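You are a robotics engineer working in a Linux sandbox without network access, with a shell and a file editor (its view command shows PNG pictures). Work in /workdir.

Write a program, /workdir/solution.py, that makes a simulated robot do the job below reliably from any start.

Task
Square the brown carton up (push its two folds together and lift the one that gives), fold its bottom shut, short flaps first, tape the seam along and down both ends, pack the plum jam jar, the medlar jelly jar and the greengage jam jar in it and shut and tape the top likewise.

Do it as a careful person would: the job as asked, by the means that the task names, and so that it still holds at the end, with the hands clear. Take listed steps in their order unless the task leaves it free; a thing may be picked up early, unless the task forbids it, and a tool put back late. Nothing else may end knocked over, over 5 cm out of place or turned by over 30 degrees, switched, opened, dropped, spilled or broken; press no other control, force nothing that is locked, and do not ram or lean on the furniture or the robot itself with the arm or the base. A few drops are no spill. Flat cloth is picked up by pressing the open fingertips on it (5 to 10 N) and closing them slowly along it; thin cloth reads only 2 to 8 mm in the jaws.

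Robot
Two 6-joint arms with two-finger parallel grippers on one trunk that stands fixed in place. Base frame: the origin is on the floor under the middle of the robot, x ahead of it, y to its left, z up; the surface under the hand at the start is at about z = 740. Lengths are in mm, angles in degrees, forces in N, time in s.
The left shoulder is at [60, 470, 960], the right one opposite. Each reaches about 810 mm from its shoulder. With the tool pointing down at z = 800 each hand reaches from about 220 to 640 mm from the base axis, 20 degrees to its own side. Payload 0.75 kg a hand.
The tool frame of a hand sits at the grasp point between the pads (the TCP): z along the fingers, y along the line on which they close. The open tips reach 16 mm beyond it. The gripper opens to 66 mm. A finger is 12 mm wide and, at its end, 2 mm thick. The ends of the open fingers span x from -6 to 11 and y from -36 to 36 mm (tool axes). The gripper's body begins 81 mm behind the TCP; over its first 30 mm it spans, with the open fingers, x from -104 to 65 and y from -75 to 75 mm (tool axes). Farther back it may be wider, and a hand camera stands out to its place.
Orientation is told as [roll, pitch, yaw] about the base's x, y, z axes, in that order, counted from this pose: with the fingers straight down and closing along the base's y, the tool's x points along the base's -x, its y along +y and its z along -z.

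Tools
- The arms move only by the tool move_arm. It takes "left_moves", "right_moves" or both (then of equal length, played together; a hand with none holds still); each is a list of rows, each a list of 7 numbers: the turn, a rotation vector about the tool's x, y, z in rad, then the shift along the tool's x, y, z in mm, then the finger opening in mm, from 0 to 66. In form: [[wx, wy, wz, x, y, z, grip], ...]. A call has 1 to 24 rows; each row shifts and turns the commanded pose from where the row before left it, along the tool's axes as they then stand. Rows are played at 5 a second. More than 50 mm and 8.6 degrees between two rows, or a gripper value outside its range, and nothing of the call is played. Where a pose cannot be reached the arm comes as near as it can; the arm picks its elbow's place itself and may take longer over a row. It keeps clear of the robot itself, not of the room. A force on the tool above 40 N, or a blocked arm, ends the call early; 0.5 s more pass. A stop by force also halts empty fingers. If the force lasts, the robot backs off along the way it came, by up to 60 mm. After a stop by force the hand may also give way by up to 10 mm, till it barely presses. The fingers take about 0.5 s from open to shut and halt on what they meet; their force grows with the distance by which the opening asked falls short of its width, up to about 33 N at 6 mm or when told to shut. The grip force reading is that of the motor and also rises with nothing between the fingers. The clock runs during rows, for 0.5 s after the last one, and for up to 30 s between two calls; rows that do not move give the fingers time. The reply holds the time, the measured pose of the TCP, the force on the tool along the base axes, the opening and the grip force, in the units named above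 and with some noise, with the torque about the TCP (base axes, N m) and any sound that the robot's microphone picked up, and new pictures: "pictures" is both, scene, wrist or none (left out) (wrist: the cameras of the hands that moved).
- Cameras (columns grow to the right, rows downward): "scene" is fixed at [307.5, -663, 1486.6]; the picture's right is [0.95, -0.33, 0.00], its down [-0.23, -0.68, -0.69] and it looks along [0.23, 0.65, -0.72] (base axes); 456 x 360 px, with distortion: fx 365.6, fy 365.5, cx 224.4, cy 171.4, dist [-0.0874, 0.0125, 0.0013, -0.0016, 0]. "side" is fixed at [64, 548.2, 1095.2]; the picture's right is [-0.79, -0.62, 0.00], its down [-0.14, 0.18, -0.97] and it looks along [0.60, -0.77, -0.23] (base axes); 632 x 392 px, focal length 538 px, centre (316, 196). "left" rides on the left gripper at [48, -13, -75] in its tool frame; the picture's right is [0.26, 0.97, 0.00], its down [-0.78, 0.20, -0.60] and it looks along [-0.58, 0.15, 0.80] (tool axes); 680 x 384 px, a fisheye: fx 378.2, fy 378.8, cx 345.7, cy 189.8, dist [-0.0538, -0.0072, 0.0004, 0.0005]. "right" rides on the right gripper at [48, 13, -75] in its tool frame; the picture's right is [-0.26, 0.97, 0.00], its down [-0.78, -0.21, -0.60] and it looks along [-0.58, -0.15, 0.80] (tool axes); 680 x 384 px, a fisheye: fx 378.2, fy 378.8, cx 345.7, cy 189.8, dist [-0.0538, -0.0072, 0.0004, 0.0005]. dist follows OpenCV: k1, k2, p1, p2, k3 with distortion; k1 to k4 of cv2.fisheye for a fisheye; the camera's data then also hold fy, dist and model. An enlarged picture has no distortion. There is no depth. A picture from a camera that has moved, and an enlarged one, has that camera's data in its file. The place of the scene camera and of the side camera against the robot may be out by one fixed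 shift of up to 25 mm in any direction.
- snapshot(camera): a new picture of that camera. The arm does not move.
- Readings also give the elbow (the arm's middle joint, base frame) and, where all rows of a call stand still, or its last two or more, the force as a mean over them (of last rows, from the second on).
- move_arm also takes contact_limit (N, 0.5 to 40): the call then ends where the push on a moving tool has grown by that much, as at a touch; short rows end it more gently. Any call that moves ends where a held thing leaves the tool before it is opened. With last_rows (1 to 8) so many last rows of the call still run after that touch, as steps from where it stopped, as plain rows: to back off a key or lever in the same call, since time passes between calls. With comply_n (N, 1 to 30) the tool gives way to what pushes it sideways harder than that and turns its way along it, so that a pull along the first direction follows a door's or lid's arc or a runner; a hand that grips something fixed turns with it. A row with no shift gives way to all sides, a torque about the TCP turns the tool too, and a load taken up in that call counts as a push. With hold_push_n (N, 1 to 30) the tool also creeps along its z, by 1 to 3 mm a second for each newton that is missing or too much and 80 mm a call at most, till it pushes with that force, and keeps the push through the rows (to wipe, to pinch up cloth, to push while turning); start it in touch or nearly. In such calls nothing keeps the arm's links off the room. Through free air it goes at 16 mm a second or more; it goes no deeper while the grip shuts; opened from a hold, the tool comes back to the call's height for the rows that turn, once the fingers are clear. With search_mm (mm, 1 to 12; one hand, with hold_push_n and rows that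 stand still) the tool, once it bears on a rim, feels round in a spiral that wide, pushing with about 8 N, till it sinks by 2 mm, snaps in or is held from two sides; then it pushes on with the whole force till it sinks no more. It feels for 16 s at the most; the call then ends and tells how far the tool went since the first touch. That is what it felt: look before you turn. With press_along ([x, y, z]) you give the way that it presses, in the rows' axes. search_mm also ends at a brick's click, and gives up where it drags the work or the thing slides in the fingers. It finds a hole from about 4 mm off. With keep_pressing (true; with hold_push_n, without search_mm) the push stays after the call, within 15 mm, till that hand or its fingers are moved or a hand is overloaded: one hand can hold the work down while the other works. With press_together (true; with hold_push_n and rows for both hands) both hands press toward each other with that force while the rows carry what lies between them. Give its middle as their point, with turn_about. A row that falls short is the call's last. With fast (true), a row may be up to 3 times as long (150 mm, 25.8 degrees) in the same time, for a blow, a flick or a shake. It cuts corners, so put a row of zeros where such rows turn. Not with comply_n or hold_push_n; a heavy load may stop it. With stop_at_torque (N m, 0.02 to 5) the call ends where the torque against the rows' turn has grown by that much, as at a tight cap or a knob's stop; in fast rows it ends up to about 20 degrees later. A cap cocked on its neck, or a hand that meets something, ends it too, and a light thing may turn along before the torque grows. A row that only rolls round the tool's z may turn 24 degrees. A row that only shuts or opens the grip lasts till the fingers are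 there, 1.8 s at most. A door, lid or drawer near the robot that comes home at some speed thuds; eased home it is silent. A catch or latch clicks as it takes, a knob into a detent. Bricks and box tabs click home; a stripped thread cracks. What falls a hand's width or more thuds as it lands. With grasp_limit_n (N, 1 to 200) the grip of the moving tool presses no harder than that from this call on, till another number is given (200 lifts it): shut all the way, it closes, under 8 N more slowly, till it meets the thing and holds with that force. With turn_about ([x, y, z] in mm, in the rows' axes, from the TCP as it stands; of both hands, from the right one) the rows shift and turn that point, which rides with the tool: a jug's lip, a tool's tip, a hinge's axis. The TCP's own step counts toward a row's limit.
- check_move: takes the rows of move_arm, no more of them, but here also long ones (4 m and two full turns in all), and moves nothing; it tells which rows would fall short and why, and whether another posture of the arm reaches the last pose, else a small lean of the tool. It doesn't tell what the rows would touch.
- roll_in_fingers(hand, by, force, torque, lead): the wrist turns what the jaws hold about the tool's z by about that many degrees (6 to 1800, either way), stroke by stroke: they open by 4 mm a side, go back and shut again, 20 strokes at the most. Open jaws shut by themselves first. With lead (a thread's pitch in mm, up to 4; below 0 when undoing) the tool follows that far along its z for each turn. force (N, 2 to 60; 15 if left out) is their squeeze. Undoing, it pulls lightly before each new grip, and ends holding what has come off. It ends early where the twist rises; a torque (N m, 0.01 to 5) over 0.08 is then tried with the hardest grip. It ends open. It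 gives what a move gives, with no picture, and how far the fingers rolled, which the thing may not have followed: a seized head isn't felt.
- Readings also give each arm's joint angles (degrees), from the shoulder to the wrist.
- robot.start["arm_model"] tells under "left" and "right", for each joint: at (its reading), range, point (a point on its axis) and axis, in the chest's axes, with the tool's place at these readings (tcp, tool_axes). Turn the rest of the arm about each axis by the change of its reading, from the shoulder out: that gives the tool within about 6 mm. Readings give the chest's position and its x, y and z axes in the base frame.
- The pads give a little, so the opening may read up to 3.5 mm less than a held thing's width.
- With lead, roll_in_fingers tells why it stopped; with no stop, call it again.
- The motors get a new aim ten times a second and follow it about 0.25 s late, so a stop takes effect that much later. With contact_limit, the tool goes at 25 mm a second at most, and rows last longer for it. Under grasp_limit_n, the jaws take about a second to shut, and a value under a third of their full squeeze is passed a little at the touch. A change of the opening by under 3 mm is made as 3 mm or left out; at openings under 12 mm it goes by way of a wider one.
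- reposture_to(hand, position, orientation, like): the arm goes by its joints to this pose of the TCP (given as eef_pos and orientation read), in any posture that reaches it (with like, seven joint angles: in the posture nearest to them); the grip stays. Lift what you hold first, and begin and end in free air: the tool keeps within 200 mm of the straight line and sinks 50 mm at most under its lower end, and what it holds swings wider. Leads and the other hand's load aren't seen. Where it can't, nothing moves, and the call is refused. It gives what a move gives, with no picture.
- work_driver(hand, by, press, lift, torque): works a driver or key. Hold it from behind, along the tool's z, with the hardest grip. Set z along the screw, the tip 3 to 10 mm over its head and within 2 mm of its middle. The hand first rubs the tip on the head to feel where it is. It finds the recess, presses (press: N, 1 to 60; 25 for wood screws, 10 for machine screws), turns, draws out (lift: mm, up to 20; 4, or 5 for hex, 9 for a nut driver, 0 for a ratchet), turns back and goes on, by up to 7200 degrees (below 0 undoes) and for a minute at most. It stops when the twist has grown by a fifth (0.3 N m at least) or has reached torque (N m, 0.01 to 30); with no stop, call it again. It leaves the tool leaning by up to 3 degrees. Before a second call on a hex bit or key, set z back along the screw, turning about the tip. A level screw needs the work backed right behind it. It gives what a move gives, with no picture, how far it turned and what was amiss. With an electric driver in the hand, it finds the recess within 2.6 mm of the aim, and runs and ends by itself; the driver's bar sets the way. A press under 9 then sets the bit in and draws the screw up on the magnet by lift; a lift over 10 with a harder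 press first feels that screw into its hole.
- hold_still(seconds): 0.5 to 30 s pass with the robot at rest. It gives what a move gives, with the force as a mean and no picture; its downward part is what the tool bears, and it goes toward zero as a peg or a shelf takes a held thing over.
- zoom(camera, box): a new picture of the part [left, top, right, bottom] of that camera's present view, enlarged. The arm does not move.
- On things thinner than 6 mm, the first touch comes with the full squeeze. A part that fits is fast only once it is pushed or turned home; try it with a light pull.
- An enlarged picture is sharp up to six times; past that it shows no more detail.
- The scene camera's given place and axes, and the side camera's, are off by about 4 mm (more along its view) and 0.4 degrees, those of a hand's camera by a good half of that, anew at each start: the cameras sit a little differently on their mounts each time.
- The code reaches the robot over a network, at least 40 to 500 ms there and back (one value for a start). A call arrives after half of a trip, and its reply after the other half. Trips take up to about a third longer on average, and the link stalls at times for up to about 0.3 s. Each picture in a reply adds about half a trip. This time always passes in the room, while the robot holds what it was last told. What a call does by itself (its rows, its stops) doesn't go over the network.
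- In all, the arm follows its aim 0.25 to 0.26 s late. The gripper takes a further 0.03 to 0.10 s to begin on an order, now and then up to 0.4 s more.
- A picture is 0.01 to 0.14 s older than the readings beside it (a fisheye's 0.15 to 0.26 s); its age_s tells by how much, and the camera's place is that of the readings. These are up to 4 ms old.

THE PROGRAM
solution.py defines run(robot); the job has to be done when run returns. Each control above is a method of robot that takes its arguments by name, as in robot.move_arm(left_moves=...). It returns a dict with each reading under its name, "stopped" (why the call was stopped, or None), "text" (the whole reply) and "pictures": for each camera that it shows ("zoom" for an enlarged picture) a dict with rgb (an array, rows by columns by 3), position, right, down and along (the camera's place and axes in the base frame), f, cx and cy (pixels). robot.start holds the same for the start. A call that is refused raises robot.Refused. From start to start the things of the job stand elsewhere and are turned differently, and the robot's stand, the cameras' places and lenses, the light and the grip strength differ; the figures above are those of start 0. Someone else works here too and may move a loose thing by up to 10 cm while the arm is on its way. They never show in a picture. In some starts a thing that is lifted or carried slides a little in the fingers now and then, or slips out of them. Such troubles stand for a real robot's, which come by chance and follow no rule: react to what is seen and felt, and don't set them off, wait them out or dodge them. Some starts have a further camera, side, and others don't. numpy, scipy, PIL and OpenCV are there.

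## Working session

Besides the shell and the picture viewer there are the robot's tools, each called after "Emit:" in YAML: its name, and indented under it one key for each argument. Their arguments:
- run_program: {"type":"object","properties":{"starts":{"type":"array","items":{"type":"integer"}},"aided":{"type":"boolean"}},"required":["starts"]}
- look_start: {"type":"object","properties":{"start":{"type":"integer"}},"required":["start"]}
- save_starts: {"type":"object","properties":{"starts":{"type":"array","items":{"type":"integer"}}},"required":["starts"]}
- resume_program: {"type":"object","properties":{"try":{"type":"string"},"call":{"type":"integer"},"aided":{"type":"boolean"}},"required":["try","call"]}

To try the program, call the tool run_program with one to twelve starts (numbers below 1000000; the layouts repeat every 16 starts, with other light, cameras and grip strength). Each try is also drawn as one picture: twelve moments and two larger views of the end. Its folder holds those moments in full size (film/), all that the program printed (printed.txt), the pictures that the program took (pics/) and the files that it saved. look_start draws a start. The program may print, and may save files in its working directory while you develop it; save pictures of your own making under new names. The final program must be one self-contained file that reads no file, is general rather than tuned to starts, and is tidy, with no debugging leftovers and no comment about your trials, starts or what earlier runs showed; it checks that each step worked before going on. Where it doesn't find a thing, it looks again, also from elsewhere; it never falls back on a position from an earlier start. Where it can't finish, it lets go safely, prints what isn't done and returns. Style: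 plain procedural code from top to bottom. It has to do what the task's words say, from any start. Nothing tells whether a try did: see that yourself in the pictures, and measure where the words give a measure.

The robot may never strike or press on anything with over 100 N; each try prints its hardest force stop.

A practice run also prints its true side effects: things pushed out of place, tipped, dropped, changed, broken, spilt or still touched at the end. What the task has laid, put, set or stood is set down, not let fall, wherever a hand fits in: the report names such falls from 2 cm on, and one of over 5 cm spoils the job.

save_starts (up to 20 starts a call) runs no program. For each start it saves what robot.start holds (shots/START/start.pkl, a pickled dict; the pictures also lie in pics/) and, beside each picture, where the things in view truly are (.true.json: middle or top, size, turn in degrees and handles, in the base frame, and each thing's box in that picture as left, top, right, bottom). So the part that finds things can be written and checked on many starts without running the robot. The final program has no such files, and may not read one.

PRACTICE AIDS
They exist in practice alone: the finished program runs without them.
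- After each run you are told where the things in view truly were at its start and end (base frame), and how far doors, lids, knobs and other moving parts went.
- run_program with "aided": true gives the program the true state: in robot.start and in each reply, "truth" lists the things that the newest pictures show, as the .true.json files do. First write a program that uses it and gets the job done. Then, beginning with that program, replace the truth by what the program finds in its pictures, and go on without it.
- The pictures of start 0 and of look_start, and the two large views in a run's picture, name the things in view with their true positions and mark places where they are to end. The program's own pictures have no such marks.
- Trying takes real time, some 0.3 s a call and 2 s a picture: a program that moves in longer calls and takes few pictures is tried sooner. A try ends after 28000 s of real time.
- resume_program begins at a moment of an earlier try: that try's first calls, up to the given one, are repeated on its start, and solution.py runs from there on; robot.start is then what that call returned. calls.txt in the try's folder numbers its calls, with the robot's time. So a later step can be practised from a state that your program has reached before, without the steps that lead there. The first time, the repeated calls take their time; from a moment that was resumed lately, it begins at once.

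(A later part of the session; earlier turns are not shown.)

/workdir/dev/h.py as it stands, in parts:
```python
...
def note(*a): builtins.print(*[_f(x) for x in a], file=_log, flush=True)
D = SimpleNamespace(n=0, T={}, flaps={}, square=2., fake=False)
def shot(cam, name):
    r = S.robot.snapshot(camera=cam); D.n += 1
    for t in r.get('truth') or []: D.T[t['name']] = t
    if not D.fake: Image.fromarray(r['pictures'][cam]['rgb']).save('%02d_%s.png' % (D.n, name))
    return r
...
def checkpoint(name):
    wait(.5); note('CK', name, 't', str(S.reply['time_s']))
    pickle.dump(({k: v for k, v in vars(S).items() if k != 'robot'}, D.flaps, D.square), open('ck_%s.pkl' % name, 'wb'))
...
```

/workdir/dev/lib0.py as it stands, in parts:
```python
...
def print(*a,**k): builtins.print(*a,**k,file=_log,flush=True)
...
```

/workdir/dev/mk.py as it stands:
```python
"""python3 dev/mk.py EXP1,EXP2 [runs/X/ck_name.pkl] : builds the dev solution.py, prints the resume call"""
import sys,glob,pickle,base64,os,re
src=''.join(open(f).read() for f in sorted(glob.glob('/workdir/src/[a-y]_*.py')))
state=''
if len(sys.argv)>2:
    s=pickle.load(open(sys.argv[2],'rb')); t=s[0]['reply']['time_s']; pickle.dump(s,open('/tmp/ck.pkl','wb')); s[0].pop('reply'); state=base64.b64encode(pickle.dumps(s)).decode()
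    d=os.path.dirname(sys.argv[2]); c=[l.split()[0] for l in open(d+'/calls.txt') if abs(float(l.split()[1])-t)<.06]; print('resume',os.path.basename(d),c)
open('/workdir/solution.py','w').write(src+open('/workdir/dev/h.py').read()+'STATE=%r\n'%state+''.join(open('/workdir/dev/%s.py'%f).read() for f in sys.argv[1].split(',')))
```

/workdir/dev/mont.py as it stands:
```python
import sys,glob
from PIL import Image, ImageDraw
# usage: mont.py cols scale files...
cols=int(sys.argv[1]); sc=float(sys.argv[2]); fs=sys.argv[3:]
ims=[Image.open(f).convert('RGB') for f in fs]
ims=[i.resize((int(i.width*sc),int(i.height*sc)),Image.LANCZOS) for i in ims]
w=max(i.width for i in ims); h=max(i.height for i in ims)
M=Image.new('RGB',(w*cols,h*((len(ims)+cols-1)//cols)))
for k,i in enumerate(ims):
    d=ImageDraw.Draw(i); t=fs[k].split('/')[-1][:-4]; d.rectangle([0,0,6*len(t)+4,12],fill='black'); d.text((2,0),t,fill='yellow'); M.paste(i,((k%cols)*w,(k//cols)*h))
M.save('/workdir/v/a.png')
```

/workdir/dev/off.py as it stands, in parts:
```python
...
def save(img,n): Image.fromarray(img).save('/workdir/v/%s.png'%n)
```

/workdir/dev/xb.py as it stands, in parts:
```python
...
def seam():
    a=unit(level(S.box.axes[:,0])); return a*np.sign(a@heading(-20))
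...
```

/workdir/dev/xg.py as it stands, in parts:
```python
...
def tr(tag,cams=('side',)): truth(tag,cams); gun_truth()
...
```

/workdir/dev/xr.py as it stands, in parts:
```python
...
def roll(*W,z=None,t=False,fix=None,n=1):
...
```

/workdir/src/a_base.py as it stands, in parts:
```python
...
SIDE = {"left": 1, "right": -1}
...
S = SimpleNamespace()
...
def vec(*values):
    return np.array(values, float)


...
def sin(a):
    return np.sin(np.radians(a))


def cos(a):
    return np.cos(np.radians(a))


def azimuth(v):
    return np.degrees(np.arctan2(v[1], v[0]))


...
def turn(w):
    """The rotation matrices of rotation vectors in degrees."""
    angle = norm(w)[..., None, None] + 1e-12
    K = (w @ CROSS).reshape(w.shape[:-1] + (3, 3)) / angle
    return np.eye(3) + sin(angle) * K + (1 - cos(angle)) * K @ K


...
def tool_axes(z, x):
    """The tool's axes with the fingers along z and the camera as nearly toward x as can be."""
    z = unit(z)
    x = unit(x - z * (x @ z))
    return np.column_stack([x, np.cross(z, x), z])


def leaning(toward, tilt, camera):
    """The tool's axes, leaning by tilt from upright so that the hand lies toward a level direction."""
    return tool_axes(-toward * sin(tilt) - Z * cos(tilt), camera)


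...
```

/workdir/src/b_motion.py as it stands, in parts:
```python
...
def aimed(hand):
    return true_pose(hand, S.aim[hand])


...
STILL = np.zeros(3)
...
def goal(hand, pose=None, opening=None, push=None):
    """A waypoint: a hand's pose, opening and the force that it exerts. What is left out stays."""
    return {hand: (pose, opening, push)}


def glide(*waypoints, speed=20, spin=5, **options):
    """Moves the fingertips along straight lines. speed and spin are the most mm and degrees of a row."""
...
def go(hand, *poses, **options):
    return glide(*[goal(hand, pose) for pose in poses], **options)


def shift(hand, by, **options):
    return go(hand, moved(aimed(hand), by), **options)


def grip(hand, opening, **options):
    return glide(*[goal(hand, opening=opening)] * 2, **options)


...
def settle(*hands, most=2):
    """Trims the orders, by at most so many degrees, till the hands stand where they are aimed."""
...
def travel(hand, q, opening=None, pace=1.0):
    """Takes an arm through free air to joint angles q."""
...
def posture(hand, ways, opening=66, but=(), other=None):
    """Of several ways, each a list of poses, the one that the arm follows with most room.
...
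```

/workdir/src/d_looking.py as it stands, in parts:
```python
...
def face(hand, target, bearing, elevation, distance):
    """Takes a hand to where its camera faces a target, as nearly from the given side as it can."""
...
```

```bash
cd /workdir; cat runs/050_start4/log.txt; ls runs/050_start4/*.png; python3 dev/mont.py 4 0.55 runs/050_start4/*_z.png
```

```text
posture left 23 0 (49 35 63 33 52 124)
B C (359 -96 859) yaw -20 up (0 0 -57) sq 88 fb:90 bb:90 lb:90 rb:90 L (-1 -1 3) (4 -3 24) 0 R (-2 0 -0) (3 2 1) 22
   gun c (-0.4 -1.4 0.93) rot -0.64 droop 0.18 roller lag (-3 0 -0)
(-25 12 77 -1.5 -3) roller (-27 14 -1) got (-1.1 -3.5 0.4) tw -3.4 err (0 0.1 0.2 -0.4 -0 0.1)
(-58 12 62 -1.5 -3) roller (-57 16 -1) got (-0.6 -6 -0.8) tw -4.2 err (-0.4 0.4 -0.1 0.4 0 0.8)
(-88 12 47 -1.5 -3) roller (-88 18 -3) got (-1.2 -4.4 3.2) tw -4.6 err (-0.2 0.2 0.2 0.5 0.2 0.7)
   gun c (-2.4 -0.88 3.5) rot 1.8 droop 2.5 roller lag (1 3 6)
(-96 13 44 -2.5 0) roller (-108 8 0) got (-0.7 1.7 0) tw -2 err (-0.6 0.6 -0.3 -0.8 0.5 -1.8)
(-112 12 42 -2.5 0) roller (-124 9 -0) got (-0.2 0.8 -0.7) tw -1.8 err (-0.8 0.4 -0.1 -0.5 0.2 -1.7)
   gun c (-1.5 -3.4 3.2) rot -1.1 droop 2.2 roller lag (-11 4 -3)
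(-118 4 42 -1 -1) roller (-125 1 2) got (0 1.1 -1.2) tw -0.37 err (-0.3 0.3 -0 -0.6 -0.1 -1.6)
(-116 -8 42 1 -1.5) roller (-117 -11 4) got (0.9 0.3 -0.5) tw 2.9 err (0.1 0.6 -0.7 -0.5 0.1 -0.8)
(-116 -12 42 4 -1.5) roller (-117 -18 3) got (2.6 5.8 -0.5) tw 9 err (0.3 0.1 -0.4 -0.4 -0.2 -2.2)
   gun c (1.2 -9.6 6) rot -6.6 droop 3.6 roller lag (-2 -3 -7)
(-116 -30 42 4 -1.5) roller (-116 -29 3) got (4.4 -0.8 -4.9) tw 9 err (-0.1 0 0.2 -0.5 -0.5 0.5)
(-116 -48 42 4 -1.5) roller (-115 -47 -1) got (3.9 0.1 -0.6) tw 9 err (-0.1 0.2 -0.4 0.4 0.2 0)
CK down t 508.0
(-116 -48 52 4 -1.5) roller (-119 -52 -0) got (5 2.6 0.1) tw 10 err (-0.5 -0.5 -0.3 0.7 -0.1 -1.4)
   gun c (0.22 -9.3 7.5) rot -7.1 droop 5.3 roller lag (-3 1 -4)
(-119 -48 60 4 -1.5) roller (-122 -51 2) got (4.2 3 0.4) tw 10.6 err (-0.4 -0.2 -0.2 -0.2 0 -0.2)
   gun c (-0.39 -9.1 7.1) rot -7.8 droop 5.4 roller lag (-4 -0 -3)
(-123 -48 70 4 -1.5) roller (-127 -44 -2) got (5.6 -4.4 -0.1) tw 11.1 err (-0.8 0.2 0.2 0.3 0.1 0.6)
   gun c (-0.07 -9.8 8.1) rot -8.1 droop 6 roller lag (-3 4 4)
(-150 -48 70 0 0) roller (-149 -47 1) got (-0.1 0.3 0.4) tw 1.6 err (0.1 0.3 -0.2 0.2 0 -0.1)
   gun c (0.71 -7.9 6.6) rot -6 droop 4.4 roller lag (1 -1 1)
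CK cut t 523.2
runs/050_start4/01_B.png
runs/050_start4/02_t.png
runs/050_start4/03_z.png
runs/050_start4/04_t.png
runs/050_start4/05_z.png
runs/050_start4/06_z.png
runs/050_start4/07_t.png
runs/050_start4/08_z.png
runs/050_start4/09_z.png
runs/050_start4/10_t.png
runs/050_start4/11_z.png
runs/050_start4/12_t.png
runs/050_start4/13_z.png
runs/050_start4/14_t.png
runs/050_start4/15_z.png
runs/050_start4/16_t.png
runs/050_start4/17_z.png
runs/050_start4/film.png
```

View /workdir/v/a.png

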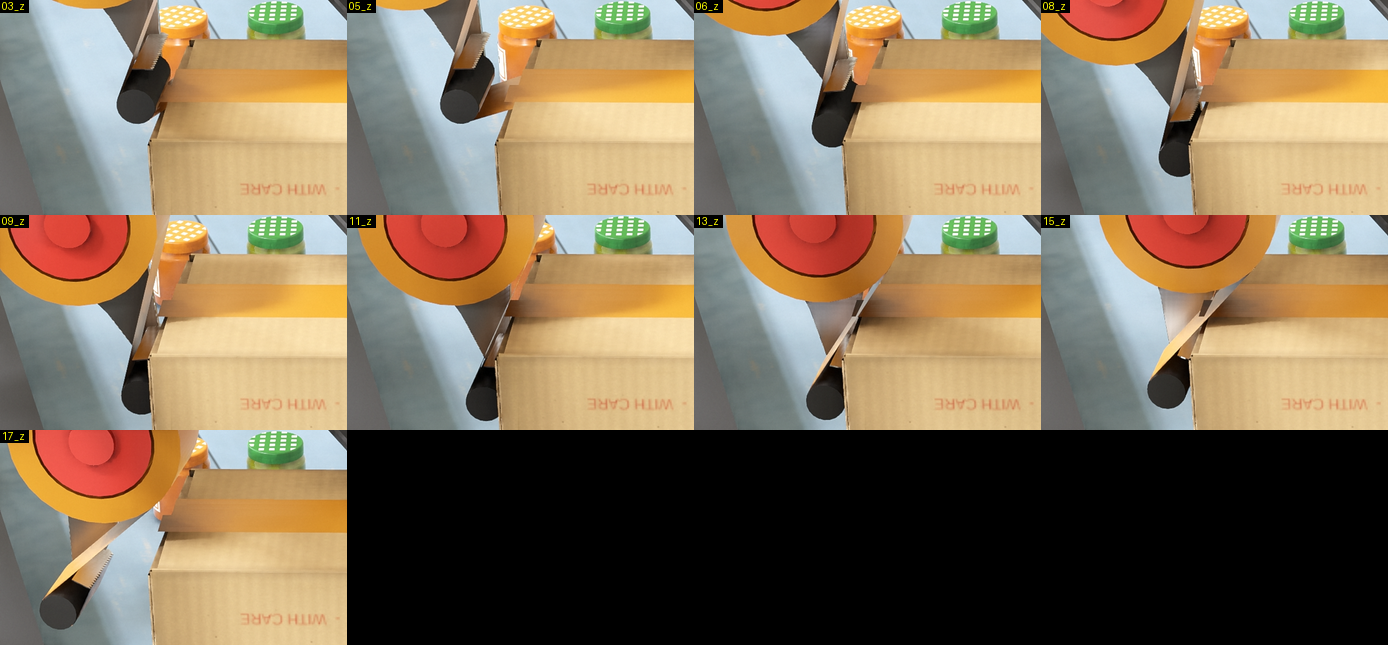

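```bash
cd /workdir
cat >> dev/xg.py <<'E'
def putback():
    O,G=S.gun; v=G[:,1]; edge=O+G@vec(8,0,-30); RV=G@tool_axes(-Z,X)
    def pose(d,up=0): return edge+Z*up+turn(v*d)@G@(vec(-181,32,-23)-vec(8,0,-30)),turn(v*-(45-d)*0)@RV
    i,q=posture('right',[[pose(45,50),pose(20),pose(0)]],18,but=['gun'])
    travel('right',q,pace=.6); settle('right'); tr('over',('scene',))
    go('right',pose(45,0),speed=8); S.weight['right']=2.5
    go('right',pose(30),pose(15),speed=8); tr('half',('scene',)); S.weight['right']=0
    go('right',pose(0,-1),speed=8); settle('right'); tr('down',('scene',)); grip('right',44); S.load['right']=np.zeros((0,4)); S.point['right']=STILL
    shift('right',Z*100); tr('put',('scene',)); note(D.T.get('red tape gun'))
E
cat > dev/x10.py <<'E'
def experiment():
    b=S.box; a=seam(); o=np.cross(Z,a)
    S.trim['left']=np.zeros(6); p,R=aimed('left'); glide(goal('left',(p+Z*8,R),None,STILL),goal('left',(p+Z*60+o*30,R)))
    roll((-150,30,60,0,0)); putback()
    for s,h in((-1,'left'),(1,'right')):
        P=b.middle+a*s*100+Z*25
        face(h,P,azimuth(a*s)+(-s*SIDE[h]*-30),40,230); shot(h,'wall'); note(S.aim[h])
    checkpoint('taped')
E
python3 dev/mk.py xb,xg,xr,x10 runs/050_start4/ck_cut.pkl; python3 dev/fake.py | grep -v roller
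```

```text
resume 050_start4 ['329']
Traceback (most recent call last):
  File "solution.py", line 867, in run
  File "solution.py", line 931, in experiment
  File "solution.py", line 905, in putback
  File "solution.py", line 466, in posture
Trouble: the right arm cannot reach
```

```bash
cd /workdir; grep posture runs/043_start4/log.txt; python3 - <<'E'
s=open('/workdir/dev/xg.py').read()
s=s.replace("""    O,G=S.gun; v=G[:,1]; edge=O+G@vec(8,0,-30); RV=G@tool_axes(-Z,X)
    def pose(d,up=0): return edge+Z*up+turn(v*d)@G@(vec(-181,32,-23)-vec(8,0,-30)),turn(v*-(45-d)*0)@RV
    i,q=posture('right',[[pose(45,50),pose(20),pose(0)]],18,but=['gun'])
""","""    O,G0=S.gun; mid=O+G0@vec(-138.5,50.5,0)
    def way(dy):
        G=turn(Z*dy)@G0; edge=mid+G@vec(146.5,-50.5,-30)
        return lambda d,up=0:(edge+Z*up+turn(G[:,1]*d)@G@(vec(-181,32,-23)-vec(8,0,-30)),G@tool_axes(-Z,X))
    W=[way(d) for d in(0,-6,6,-12,12)]
    i,q=posture('right',[[pose(45,50),pose(20),pose(0)] for pose in W],18,but=['gun']); pose=W[i]
""")
open('/workdir/dev/xg.py','w').write(s)
E
python3 dev/mk.py xb,xg,xr,x10 runs/050_start4/ck_cut.pkl; python3 dev/fake.py | grep -v roller
```

```text
posture right 10.6 0 (48 9.6 88 8.3 67 162)
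posture left 38 1 (36 32 73 49 66 -3)
posture right 37 0 (36 -16.3 131 41 33 124)
posture right 23 0 (-0.18 9 122 3 47 173)
posture right 35 0 (25 18.1 77 40 53 -55)
posture left 37 1 (75 35 56 -28 68 58)
resume 050_start4 ['329']
posture right 33 4 (1.8 10.2 99 3 69 163)
None
(69 9.6 99 16 49 16.4)
(9.9 25 90 69 62 126)
CK taped t 523.2
```

Emit:
resume_program:
  try: "050_start4"
  call: 329
  aided: true

```text
start 4: the program ran to its end; ended at 574 s after 23 calls; force stops 0; side effects: none; picture: runs/051_start4/film.png
truly, at the start (base frame, mm): brown carton middle [395.0, 4.0, 742.0], turned -79.0 degrees; plum jam jar middle [576.0, 185.0, 772.0], turned -12.0 degrees; brown carton inside top [353.0, -4.0, 813.0], turned -79.0 degrees; medlar jelly jar middle [343.0, 278.0, 772.0], turned -140.0 degrees; greengage jam jar middle [433.0, 246.0, 772.0], turned 154.0 degrees; brown carton left bottom flap middle [310.0, 18.0, 748.0], turned to 0.0 degrees (shut 90.0, open 0.0); brown carton front bottom flap middle [312.0, -12.0, 742.0], turned to 0.0 degrees (shut 90.0, open 0.0); brown carton left wall middle [389.0, 33.0, 748.0], turned to 2.0 degrees (shut 90.0, open 0.0); brown carton back bottom flap middle [339.0, -149.0, 751.0], turned to 0.0 degrees (shut 90.0, open 0.0); brown carton back wall middle [421.0, -134.0, 751.0], turned to 178.0 degrees (shut 90.0, open 0.0); brown carton left top flap middle [467.0, 49.0, 748.0], turned to 0.0 degrees (shut 90.0, open 0.0); brown carton front top flap middle [477.0, 20.0, 742.0], turned to 0.0 degrees (shut 90.0, open 0.0); brown carton right bottom flap middle [348.0, -178.0, 744.0], turned to -0.0 degrees (shut 90.0, open 0.0); brown carton right wall middle [427.0, -163.0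, 744.0], turned to 2.0 degrees (shut 90.0, open 0.0); brown carton back top flap middle [503.0, -118.0, 751.0], turned to 0.0 degrees (shut 90.0, open 0.0); brown carton right top flap middle [505.0, -148.0, 744.0], turned to -0.0 degrees (shut 90.0, open 0.0)
truly, at the end (base frame, mm): brown carton middle [333.0, -161.0, 859.0], turned -20.0 degrees; plum jam jar middle [588.0, 198.0, 772.0], turned -12.0 degrees; brown carton inside top [358.0, -94.0, 901.0], turned -20.0 degrees; medlar jelly jar middle [343.0, 278.0, 772.0], turned -140.0 degrees; greengage jam jar middle [422.0, 259.0, 772.0], turned 161.0 degrees; brown carton left wall middle [265.0, -59.0, 859.0], turned to 87.6 degrees (shut 90.0, open 0.0); brown carton left bottom flap middle [298.0, -73.0, 903.0], turned to 90.0 degrees (shut 90.0, open 0.0); brown carton right bottom flap middle [423.0, -117.0, 903.0], turned to 90.0 degrees (shut 90.0, open 0.0); brown carton right wall middle [456.0, -130.0, 859.0], turned to 87.6 degrees (shut 90.0, open 0.0); brown carton back bottom flap middle [376.0, -62.0, 907.0], turned to 90.3 degrees (shut 90.0, open 0.0); brown carton front bottom flap middle [345.0, -128.0, 907.0], turned to 90.3 degrees (shut 90.0, open 0.0); brown carton left top flap middle [265.0, -59.0, 779.0], turned to 0.0 degrees (shut 90.0, open 0.0); brown carton right top flap middle [456.0, -130.0, 779.0], turned to -0.0 degrees (shut 90.0, open 0.0); brown carton back wall middle [388.0, -28.0, 859.0], turned to 92.4 degrees (shut 90.0, open 0.0); brown carton back top flap middle [388.0, -30.0, 775.0], turned to 1.8 degrees (shut 90.0, open 0.0); brown carton front top flap middle [333.0, -161.0, 775.0], turned to 1.0 degrees (shut 90.0, open 0.0)
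truly, parts that move: brown carton left bottom flap turns from 90 (shut) to 0 (open) degrees: 0 at the start, 0 to 90 on the way, 90 at the end; brown carton front bottom flap turns from 90 (shut) to 0 (open) degrees: 0 at the start, 0 to 90.3 on the way, 90.3 at the end; brown carton left wall turns from 90 (shut) to 0 (open) degrees: 2 at the start, 2 to 87.6 on the way, 87.6 at the end; brown carton back bottom flap turns from 90 (shut) to 0 (open) degrees: 0 at the start, 0 to 90.3 on the way, 90.3 at the end; brown carton back wall turns from 90 (shut) to 0 (open) degrees: 178 at the start, 92.4 to 178 on the way, 92.4 at the end; brown carton left top flap turns from 90 (shut) to 0 (open) degrees: 0 at the start, 0 to 0 on the way, 0 at the end; brown carton front top flap turns from 90 (shut) to 0 (open) degrees: 0 at the start, 0 to 3.1 on the way, 1 at the end; brown carton right bottom flap turns from 90 (shut) to 0 (open) degrees: -0 at the start, -0 to 90 on the way, 90 at the end
```

```bash
cd /workdir; cat runs/051_start4/log.txt; python3 dev/mont.py 2 1 runs/051_start4/*_wall.png
```

```text
(-150 30 60 0 0) roller (-149 31 2) got (-0.4 1.1 0.2) tw 2.3 err (0.2 0.4 -0.2 -0.2 0 -0)
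posture right 33 4 (1.8 10.2 99 3 69 163)
over C (361 -95 859) yaw -20 up (0 0 -57) sq 88 fb:90 bb:90 lb:90 rb:90 L (2 1 1) (2 -2 -1) 0 R (0 -0 -1) (3 -1 -2) 22
   gun c (3.3 -2.3 7.7) rot -3.2 droop 0.44 roller lag (0 -1 -1)
half C (361 -95 859) yaw -20 up (0 0 -57) sq 88 fb:90 bb:90 lb:90 rb:90 L (2 1 2) (1 -1 -1) 0 R (-1 0 -0) (2 0 1) 22
   gun c (-11.9 -0.38 25) rot 0.43 droop 28 roller lag (-1 -1 -1)
down C (361 -95 859) yaw -20 up (0 0 -57) sq 88 fb:90 bb:90 lb:90 rb:90 L (3 1 3) (1 -1 0) 0 R (1 2 -0) (3 -0 -2) 22
   gun c (-23 0.95 32) rot 3.5 droop 43 roller lag (2 2 1)
put C (361 -95 859) yaw -20 up (0 0 -57) sq 88 fb:90 bb:90 lb:90 rb:90 L (2 1 3) (1 -1 -0) 0 R (0 -0 -1) (0 0 -4) 44
   gun c (51 0.27 -37) rot 3.4 droop 45 roller lag (0 -0 -1)
name:red tape gun centre:(448 -436 769) size:(307 125 58) yaw:21 tilt:0 foot_top_z:(740 798) handles:((367 -486 769))
(69 9.6 99 16 49 16.4)
(9.9 25 90 69 62 126)
CK taped t 573.5
```

View /workdir/v/a.png

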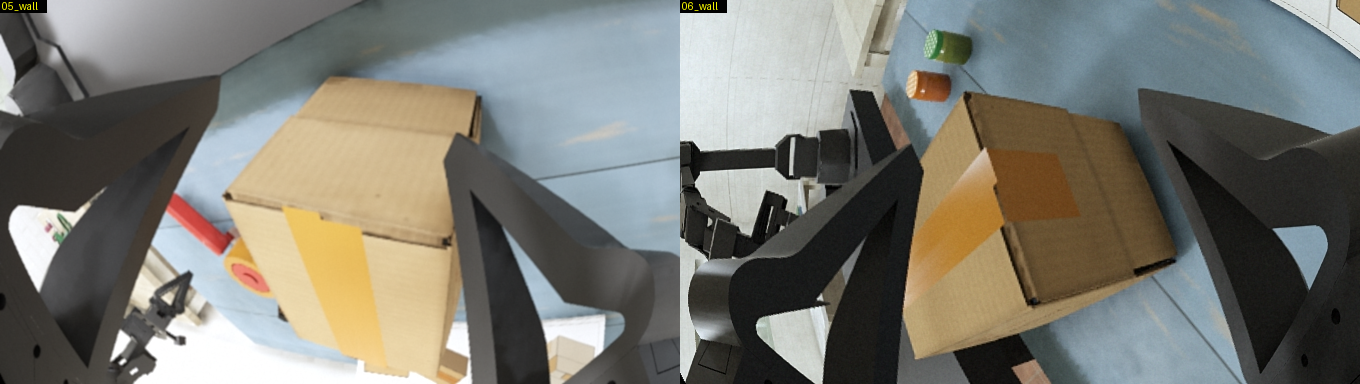

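```bash
cd /workdir; python3 - <<'E'
from PIL import Image
fs=['03','05','06','08','09','11']
W=Image.new('RGB',(1500,1000))
for i,f in enumerate(fs):
    im=Image.open('runs/050_start4/%s_z.png'%f).crop((150,60,450,360)).resize((500,500),Image.LANCZOS); W.paste(im,(i%3*500,i//3*500))
W.save('v/a.png')
E
```

```text
(no output)
```

View /workdir/v/a.png

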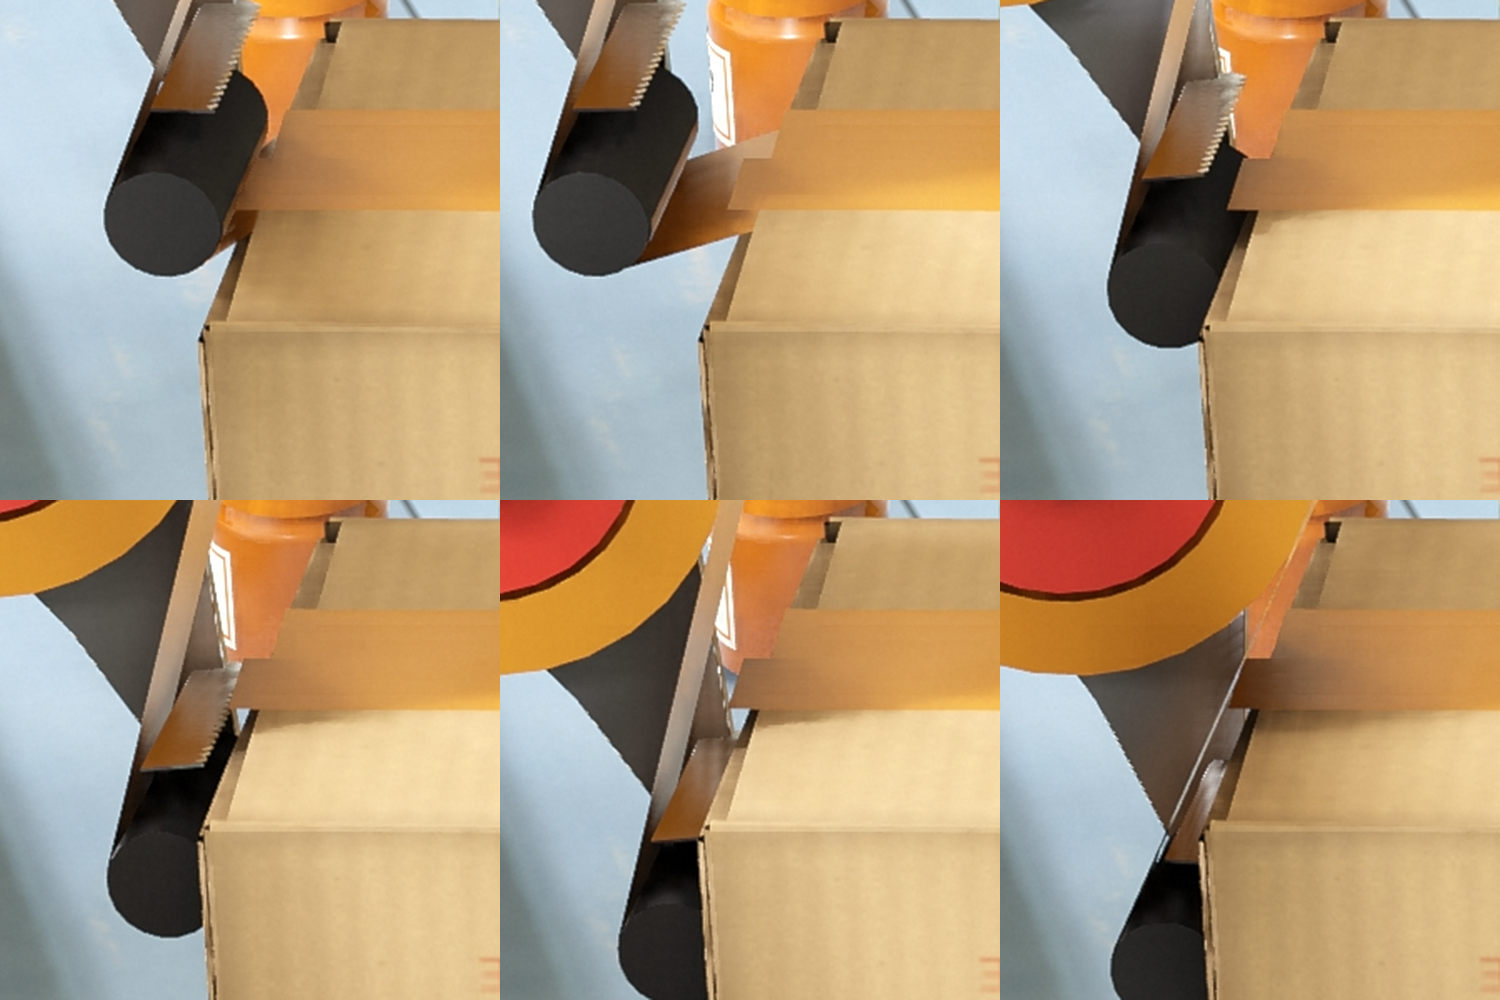

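```bash
cd /workdir
cat > dev/x11.py <<'E'
def experiment():
    b=S.box; a=seam(); o=np.cross(Z,a)
    S.trim['left']=np.zeros(6); p,R=aimed('left'); glide(goal('left',(p+Z*8,R),None,STILL),goal('left',(p+Z*60-a*20,R)))
    T=b.middle+Z*49.75+a*30+o*50; RL=leaning(Y,40,-Y)
    i,q=posture('left',[[(T+Z*z,RL) for z in(60,0)]],0,but=['carton']); travel('left',q,0); go('left',(T+Z*8,RL)); glide(goal('left',(T,RL),None,-Z*16),speed=3)
    for s,e in((-25,72),(-55,52),(-80,38)): roll((s,12,e,-1.5,-3),fix=Z)
    checkpoint('top')
    S.trim['right']=np.zeros(6)
    roll((-96,13,30,-2.5,0),(-112,12,27,-2.5,0),(-120,4,25,-1,-1),(-118,-15,25,0,-1))
    for F in(3,4,5,6,7):
        roll((-115.5,-15,25,F,0),fix=a,t=1,n=2); roll((-135,-25,25,0,-1),(-140,-45,25,0,-1)); shot('right','w%d'%F); roll((-135,-25,25,0,0),(-122,-15,25,0,0))
E
python3 dev/mk.py xb,xg,xr,x11 runs/049_start4/ck_mid.pkl; python3 dev/fake.py | grep -v roller
```

```text
resume 049_start4 ['283']
posture left 23 0 (49 35 63 33 52 124)
CK top t 463.5
```

Emit:
resume_program:
  try: "049_start4"
  call: 283
  aided: true

```text
start 4: the program ran to its end; ended at 546 s after 39 calls; force stops 0; side effects: jam carton back bottom is still touched; jam tape gun is still touched; picture: runs/052_start4/film.png
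truly, at the start (base frame, mm): brown carton middle [395.0, 4.0, 742.0], turned -79.0 degrees; plum jam jar middle [576.0, 185.0, 772.0], turned -12.0 degrees; brown carton inside top [353.0, -4.0, 813.0], turned -79.0 degrees; medlar jelly jar middle [343.0, 278.0, 772.0], turned -140.0 degrees; greengage jam jar middle [433.0, 246.0, 772.0], turned 154.0 degrees; brown carton left bottom flap middle [310.0, 18.0, 748.0], turned to 0.0 degrees (shut 90.0, open 0.0); brown carton front bottom flap middle [312.0, -12.0, 742.0], turned to 0.0 degrees (shut 90.0, open 0.0); brown carton left wall middle [389.0, 33.0, 748.0], turned to 2.0 degrees (shut 90.0, open 0.0); brown carton back bottom flap middle [339.0, -149.0, 751.0], turned to 0.0 degrees (shut 90.0, open 0.0); brown carton back wall middle [421.0, -134.0, 751.0], turned to 178.0 degrees (shut 90.0, open 0.0); brown carton left top flap middle [467.0, 49.0, 748.0], turned to 0.0 degrees (shut 90.0, open 0.0); brown carton front top flap middle [477.0, 20.0, 742.0], turned to 0.0 degrees (shut 90.0, open 0.0); brown carton right bottom flap middle [348.0, -178.0, 744.0], turned to -0.0 degrees (shut 90.0, open 0.0); brown carton right wall middle [427.0, -163.0, 744.0], turned to 2.0 degrees (shut 90.0, open 0.0); brown carton back top flap middle [503.0, -118.0, 751.0], turned to 0.0 degrees (shut 90.0, open 0.0); brown carton right top flap middle [505.0, -148.0, 744.0], turned to -0.0 degrees (shut 90.0, open 0.0)
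truly, at the end (base frame, mm): brown carton middle [333.0, -162.0, 859.0], turned -20.0 degrees; plum jam jar middle [588.0, 198.0, 772.0], turned -12.0 degrees; brown carton inside top [358.0, -95.0, 901.0], turned -20.0 degrees; medlar jelly jar middle [343.0, 278.0, 772.0], turned -140.0 degrees; greengage jam jar middle [422.0, 259.0, 772.0], turned 161.0 degrees; brown carton back bottom flap middle [375.0, -63.0, 907.0], turned to 90.3 degrees (shut 90.0, open 0.0); brown carton back wall middle [388.0, -29.0, 859.0], turned to 92.4 degrees (shut 90.0, open 0.0); brown carton right bottom flap middle [423.0, -117.0, 903.0], turned to 90.0 degrees (shut 90.0, open 0.0); red tape gun middle [140.0, -20.0, 996.0], turned -25.0 degrees; brown carton front bottom flap middle [345.0, -128.0, 907.0], turned to 90.2 degrees (shut 90.0, open 0.0); brown carton left bottom flap middle [298.0, -74.0, 903.0], turned to 90.0 degrees (shut 90.0, open 0.0); brown carton right wall middle [456.0, -131.0, 859.0], turned to 87.6 degrees (shut 90.0, open 0.0); brown carton back top flap middle [387.0, -30.0, 775.0], turned to 1.5 degrees (shut 90.0, open 0.0); brown carton left wall middle [265.0, -60.0, 859.0], turned to 87.6 degrees (shut 90.0, open 0.0); brown carton right top flap middle [456.0, -131.0, 779.0], turned to -0.0 degrees (shut 90.0, open 0.0); brown carton front top flap middle [333.0, -161.0, 775.0], turned to 1.3 degrees (shut 90.0, open 0.0)
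truly, parts that move: brown carton left bottom flap turns from 90 (shut) to 0 (open) degrees: 0 at the start, 0 to 90 on the way, 90 at the end; brown carton front bottom flap turns from 90 (shut) to 0 (open) degrees: 0 at the start, 0 to 90.3 on the way, 90.2 at the end; brown carton left wall turns from 90 (shut) to 0 (open) degrees: 2 at the start, 2 to 87.6 on the way, 87.6 at the end; brown carton back bottom flap turns from 90 (shut) to 0 (open) degrees: 0 at the start, 0 to 90.3 on the way, 90.3 at the end; brown carton back wall turns from 90 (shut) to 0 (open) degrees: 178 at the start, 92.4 to 178 on the way, 92.4 at the end; brown carton left top flap turns from 90 (shut) to 0 (open) degrees: 0 at the start, 0 to 0 on the way, 0 at the end; brown carton front top flap turns from 90 (shut) to 0 (open) degrees: 0 at the start, 0 to 3.1 on the way, 1.3 at the end; brown carton right bottom flap turns from 90 (shut) to 0 (open) degrees: -0 at the start, -0 to 90 on the way, 90 at the end
```

```bash
cd /workdir; cat runs/052_start4/log.txt | cut -c1-130; python3 dev/mont.py 3 0.7 runs/052_start4/*_w?.png
```

```text
posture left 23 0 (49 35 63 33 52 124)
(-25 12 72 -1.5 -3) roller (-25 15 -3) got (-2.9 -2.9 3.9) tw -3.7 err (0.1 0.4 -0.1 -0.7 0.6 1.1)
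(-55 12 52 -1.5 -3) roller (-53 18 -2) got (-1.9 -4.5 2.8) tw -4.5 err (-0.1 0.2 0.3 0.4 -0.1 0.8)
(-80 12 38 -1.5 -3) roller (-81 17 -0) got (-0.8 -4.2 -0.2) tw -4.7 err (-0.3 0 0.8 -0.2 -0.7 0.7)
CK top t 491.4
(-118 -15 25 0 -1) roller (-121 -19 2) got (0.7 0.3 -0.8) tw 1.9 err (-0.2 0.1 -0.2 -0.3 0 -1.1)
(-116 -15 25 3 0) roller (-115 -13 -0) got (3.1 1.3 -0.9) tw 8.4 err (0 -0 0.2 -0 -0.1 0.5)
   gun c (-0.99 -9.3 7.1) rot -6.7 droop 5 roller lag (0 0 2)
(-140 -45 25 0 -1) roller (-140 -44 1) got (-0.4 0.6 -1.4) tw 1.9 err (0.2 0.3 0.3 -0.7 0.2 0.9)
(-122 -15 25 0 0) roller (-122 -16 1) got (0.3 0.9 -1.6) tw 4 err (-0.1 -0.3 0.3 -0.5 0 1)
(-116 -15 25 4 0) roller (-117 -16 -0) got (4.2 3.1 -1) tw 9.9 err (-0.1 -0.3 0.3 -0 -0.2 -0.3)
   gun c (-0.6 -10 8.2) rot -7.5 droop 6.1 roller lag (-1 1 -1)
(-140 -45 25 0 -1) roller (-140 -40 -1) got (-0.4 1 -0.3) tw 1.9 err (0.1 0.5 0.3 -0.2 -0 1)
(-122 -15 25 0 0) roller (-122 -12 1) got (0.5 0.4 -2.1) tw 4 err (-0.2 -0.5 0.6 -0.3 -0.4 1.8)
(-116 -15 25 5 0) roller (-116 -15 1) got (5.1 3 -0.6) tw 11.4 err (-0.1 0.1 -0.1 -0 -0 -0.1)
   gun c (-1.4 -10.3 7.6) rot -8.1 droop 5.8 roller lag (-1 -0 -0)
(-140 -45 25 0 -1) roller (-140 -41 -0) got (-0.4 0.8 -0.8) tw 1.9 err (0.1 0.2 0.5 -0.4 -0 1.3)
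(-122 -15 25 0 0) roller (-121 -13 -1) got (0 0.6 0.1) tw 4 err (-0.1 -0.4 0.3 0 0.1 1.8)
(-116 -15 25 6 0) roller (-116 -15 1) got (6.3 2.5 -1.5) tw 12.8 err (-0.1 0.1 -0 -0.2 -0 0.2)
   gun c (-2.3 -11 8.1) rot -8.7 droop 5.9 roller lag (-1 -1 -0)
(-140 -45 25 0 -1) roller (-139 -40 -2) got (-0.5 1 -0.1) tw 1.9 err (0.2 0.4 0.3 -0.1 0.1 1)
(-122 -15 25 0 0) roller (-121 -11 0) got (0.4 0.5 -1.5) tw 4 err (-0.2 -0.2 0.3 -0.1 -0.2 1.7)
(-116 -15 25 7 0) roller (-116 -15 1) got (7 2.8 -1.8) tw 14.3 err (0 0 0.2 -0.1 -0.2 -0.1)
   gun c (-2.5 -11.8 7.5) rot -10.3 droop 5.6 roller lag (-0 -1 0)
(-140 -45 25 0 -1) roller (-140 -41 0) got (-0.1 0.5 -1.2) tw 1.9 err (0 0.2 0.3 -0.3 -0 1.3)
(-122 -15 25 0 0) roller (-120 -12 0) got (0.1 0.7 -0.6) tw 4 err (-0.1 -0.2 0.1 0 0 1.7)
```

View /workdir/v/a.png

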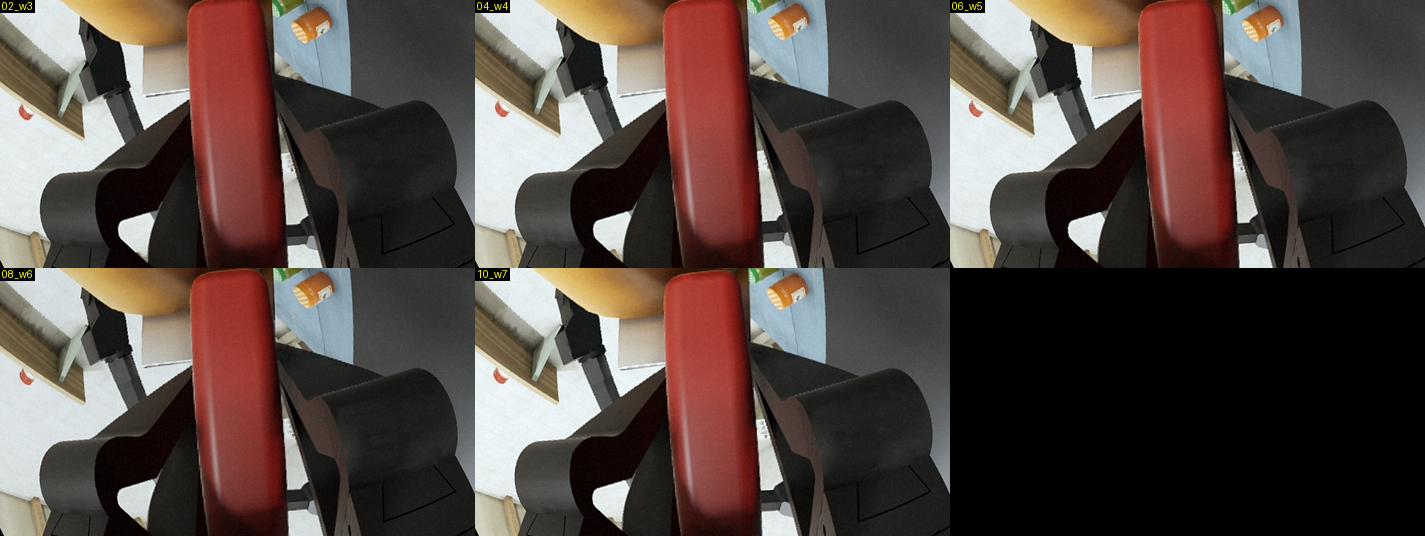

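```bash
cd /workdir; ls runs/052_start4/film; python3 dev/mont.py 2 1.0 $(ls runs/052_start4/film/* | tail -2); python3 -c "
from PIL import Image
print(Image.open('/workdir/v/a.png').size)"
```

```text
00_462s.png
01_462s.png
02_490s.png
03_490s.png
04_490s.png
05_518s.png
06_518s.png
07_546s.png
08_546s.png
09_546s.png
10_546s.png
11_546s.png
(1280, 400)
```

View /workdir/v/a.png

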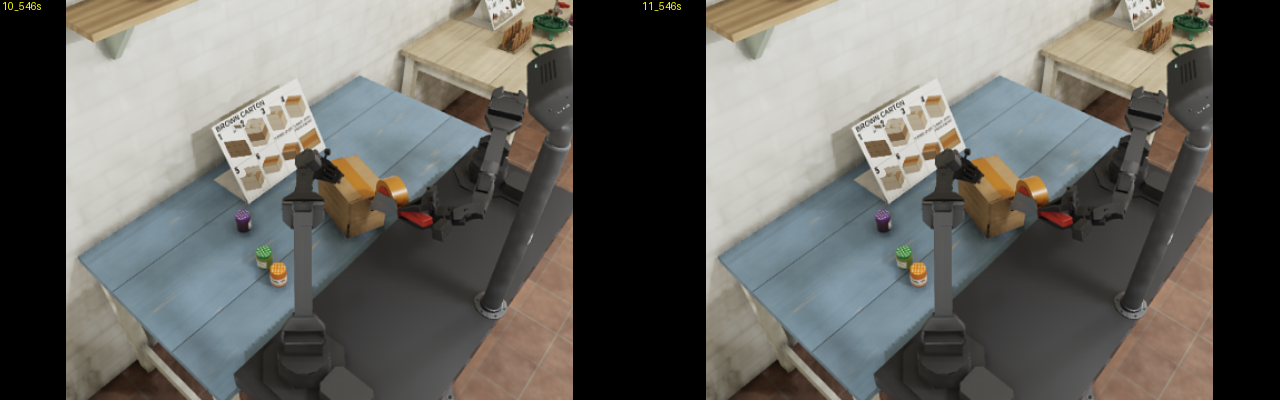

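```bash
cd /workdir; cat > dev/x12.py <<'E'
def inspect():
    b=S.box; a=seam(); o=np.cross(Z,a)
    S.trim['left']=np.zeros(6); p,R=aimed('left'); glide(goal('left',(p+Z*8,R),None,STILL),goal('left',(p+Z*60+o*30,R)))
    travel('right',vec(20,-10,100,0,60,20),pace=.6)
    face('left',b.middle-a*100+Z*25,azimuth(-a)-30,40,230); shot('left','wall')
def experiment():
    b=S.box; a=seam(); o=np.cross(Z,a)
    S.trim['right']=np.zeros(6)
    roll((-96,13,30,-2.5,0),(-112,12,27,-2.5,0),(-120,4,25,-1,-1),(-118,-12,25,0,-1))
    roll((-115.5,-12,25,7,0),fix=a,n=2)
    for h in(-30,-48): roll((-115.5,h,25,7,-1),fix=a,t=1)
    roll(*[(-115.5-max(0,-11.5*cos(e)+24.5*sin(e)-12),-48,e,3.5,0) for e in(40,52,60,70)],t=1)
    S.trim['right']=np.zeros(6); roll((-150,-48,70,0,0),z=-100,t=1); roll((-150,30,60,0,0)); inspect()
E
python3 dev/mk.py xb,xg,xr,x12 runs/052_start4/ck_top.pkl; python3 dev/fake.py | grep -v roller
```

```text
resume 052_start4 ['291']
```

Emit:
resume_program:
  try: "052_start4"
  call: 291
  aided: true

```text
start 4: the program ran to its end; ended at 538 s after 22 calls; force stops 0; side effects: jam tape gun is still touched; picture: runs/053_start4/film.png
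truly, at the start (base frame, mm): brown carton middle [395.0, 4.0, 742.0], turned -79.0 degrees; plum jam jar middle [576.0, 185.0, 772.0], turned -12.0 degrees; brown carton inside top [353.0, -4.0, 813.0], turned -79.0 degrees; medlar jelly jar middle [343.0, 278.0, 772.0], turned -140.0 degrees; greengage jam jar middle [433.0, 246.0, 772.0], turned 154.0 degrees; brown carton left bottom flap middle [310.0, 18.0, 748.0], turned to 0.0 degrees (shut 90.0, open 0.0); brown carton front bottom flap middle [312.0, -12.0, 742.0], turned to 0.0 degrees (shut 90.0, open 0.0); brown carton left wall middle [389.0, 33.0, 748.0], turned to 2.0 degrees (shut 90.0, open 0.0); brown carton back bottom flap middle [339.0, -149.0, 751.0], turned to 0.0 degrees (shut 90.0, open 0.0); brown carton back wall middle [421.0, -134.0, 751.0], turned to 178.0 degrees (shut 90.0, open 0.0); brown carton left top flap middle [467.0, 49.0, 748.0], turned to 0.0 degrees (shut 90.0, open 0.0); brown carton front top flap middle [477.0, 20.0, 742.0], turned to 0.0 degrees (shut 90.0, open 0.0); brown carton right bottom flap middle [348.0, -178.0, 744.0], turned to -0.0 degrees (shut 90.0, open 0.0); brown carton right wall middle [427.0, -163.0, 744.0], turned to 2.0 degrees (shut 90.0, open 0.0); brown carton back top flap middle [503.0, -118.0, 751.0], turned to 0.0 degrees (shut 90.0, open 0.0); brown carton right top flap middle [505.0, -148.0, 744.0], turned to -0.0 degrees (shut 90.0, open 0.0)
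truly, at the end (base frame, mm): brown carton middle [333.0, -161.0, 859.0], turned -20.0 degrees; plum jam jar middle [588.0, 198.0, 772.0], turned -12.0 degrees; brown carton inside top [358.0, -94.0, 901.0], turned -20.0 degrees; medlar jelly jar middle [343.0, 278.0, 772.0], turned -140.0 degrees; greengage jam jar middle [422.0, 259.0, 772.0], turned 161.0 degrees; red tape gun middle [414.0, -345.0, 1041.0], turned 153.0 degrees; brown carton left wall middle [265.0, -59.0, 859.0], turned to 87.6 degrees (shut 90.0, open 0.0); brown carton left bottom flap middle [298.0, -73.0, 903.0], turned to 90.0 degrees (shut 90.0, open 0.0); brown carton back bottom flap middle [375.0, -62.0, 907.0], turned to 90.3 degrees (shut 90.0, open 0.0); brown carton left top flap middle [265.0, -59.0, 779.0], turned to 0.0 degrees (shut 90.0, open 0.0); brown carton front bottom flap middle [345.0, -128.0, 907.0], turned to 90.3 degrees (shut 90.0, open 0.0); brown carton back wall middle [388.0, -28.0, 859.0], turned to 92.4 degrees (shut 90.0, open 0.0); brown carton right bottom flap middle [423.0, -116.0, 903.0], turned to 90.0 degrees (shut 90.0, open 0.0); brown carton back top flap middle [387.0, -29.0, 775.0], turned to 1.9 degrees (shut 90.0, open 0.0); brown carton front top flap middle [333.0, -161.0, 775.0], turned to 0.9 degrees (shut 90.0, open 0.0); brown carton right wall middle [456.0, -130.0, 859.0], turned to 87.6 degrees (shut 90.0, open 0.0)
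truly, parts that move: brown carton left bottom flap turns from 90 (shut) to 0 (open) degrees: 0 at the start, 0 to 90 on the way, 90 at the end; brown carton front bottom flap turns from 90 (shut) to 0 (open) degrees: 0 at the start, 0 to 90.3 on the way, 90.3 at the end; brown carton left wall turns from 90 (shut) to 0 (open) degrees: 2 at the start, 2 to 87.6 on the way, 87.6 at the end; brown carton back bottom flap turns from 90 (shut) to 0 (open) degrees: 0 at the start, 0 to 90.3 on the way, 90.3 at the end; brown carton back wall turns from 90 (shut) to 0 (open) degrees: 178 at the start, 92.4 to 178 on the way, 92.4 at the end; brown carton left top flap turns from 90 (shut) to 0 (open) degrees: 0 at the start, 0 to 0 on the way, 0 at the end; brown carton front top flap turns from 90 (shut) to 0 (open) degrees: 0 at the start, 0 to 3.1 on the way, 0.9 at the end; brown carton right bottom flap turns from 90 (shut) to 0 (open) degrees: -0 at the start, -0 to 90 on the way, 90 at the end
```

```bash
cd /workdir; cat runs/053_start4/log.txt | cut -c1-130; python3 dev/mont.py 2 1 runs/053_start4/*_z.png runs/053_start4/*_wall.png
```

```text
(-118 -12 25 0 -1) roller (-121 -16 1) got (0.1 0.6 -0.4) tw 1.9 err (-0 0.3 -0.2 -0.5 0.2 -1)
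(-116 -12 25 7 0) roller (-113 -12 0) got (6 3 -1.2) tw 14.3 err (0.3 0.1 -0.2 0.2 -0 -0.4)
(-116 -30 25 7 -1) roller (-108 -26 3) got (6.5 -2.3 -4.7) tw 12.1 err (0.4 0.3 -0.3 -0.2 -0.2 1.7)
   gun c (-2.7 -16.2 11.8) rot -12.7 droop 9.6 roller lag (5 -5 4)
(-116 -48 25 7 -1) roller (-108 -47 1) got (5.4 0.4 -1.3) tw 12.1 err (0.7 0.4 -1 0.5 0.4 -0.1)
   gun c (-3.2 -16.5 13.1) rot -12.7 droop 10.7 roller lag (7 -3 1)
(-123 -48 70 3.5 0) roller (-120 -45 -2) got (4.7 -6.3 -2.4) tw 10.6 err (-0.3 0.6 -0.6 0.7 0.9 1.6)
   gun c (-0.26 -13.2 9.5) rot -11.3 droop 7.3 roller lag (3 1 4)
(-150 -48 70 0 0) roller (-146 -47 1) got (-0.9 1.3 0.3) tw 1.6 err (0.4 0.1 0 -0.1 -0.1 0.5)
   gun c (-0.77 -7.7 6.5) rot -6.2 droop 4.1 roller lag (3 -2 1)
(-150 30 60 0 0) roller (-149 30 -0) got (-1.1 2.6 1.1) tw 2.3 err (0.4 0.1 0.1 -0.3 0.1 -0)
```

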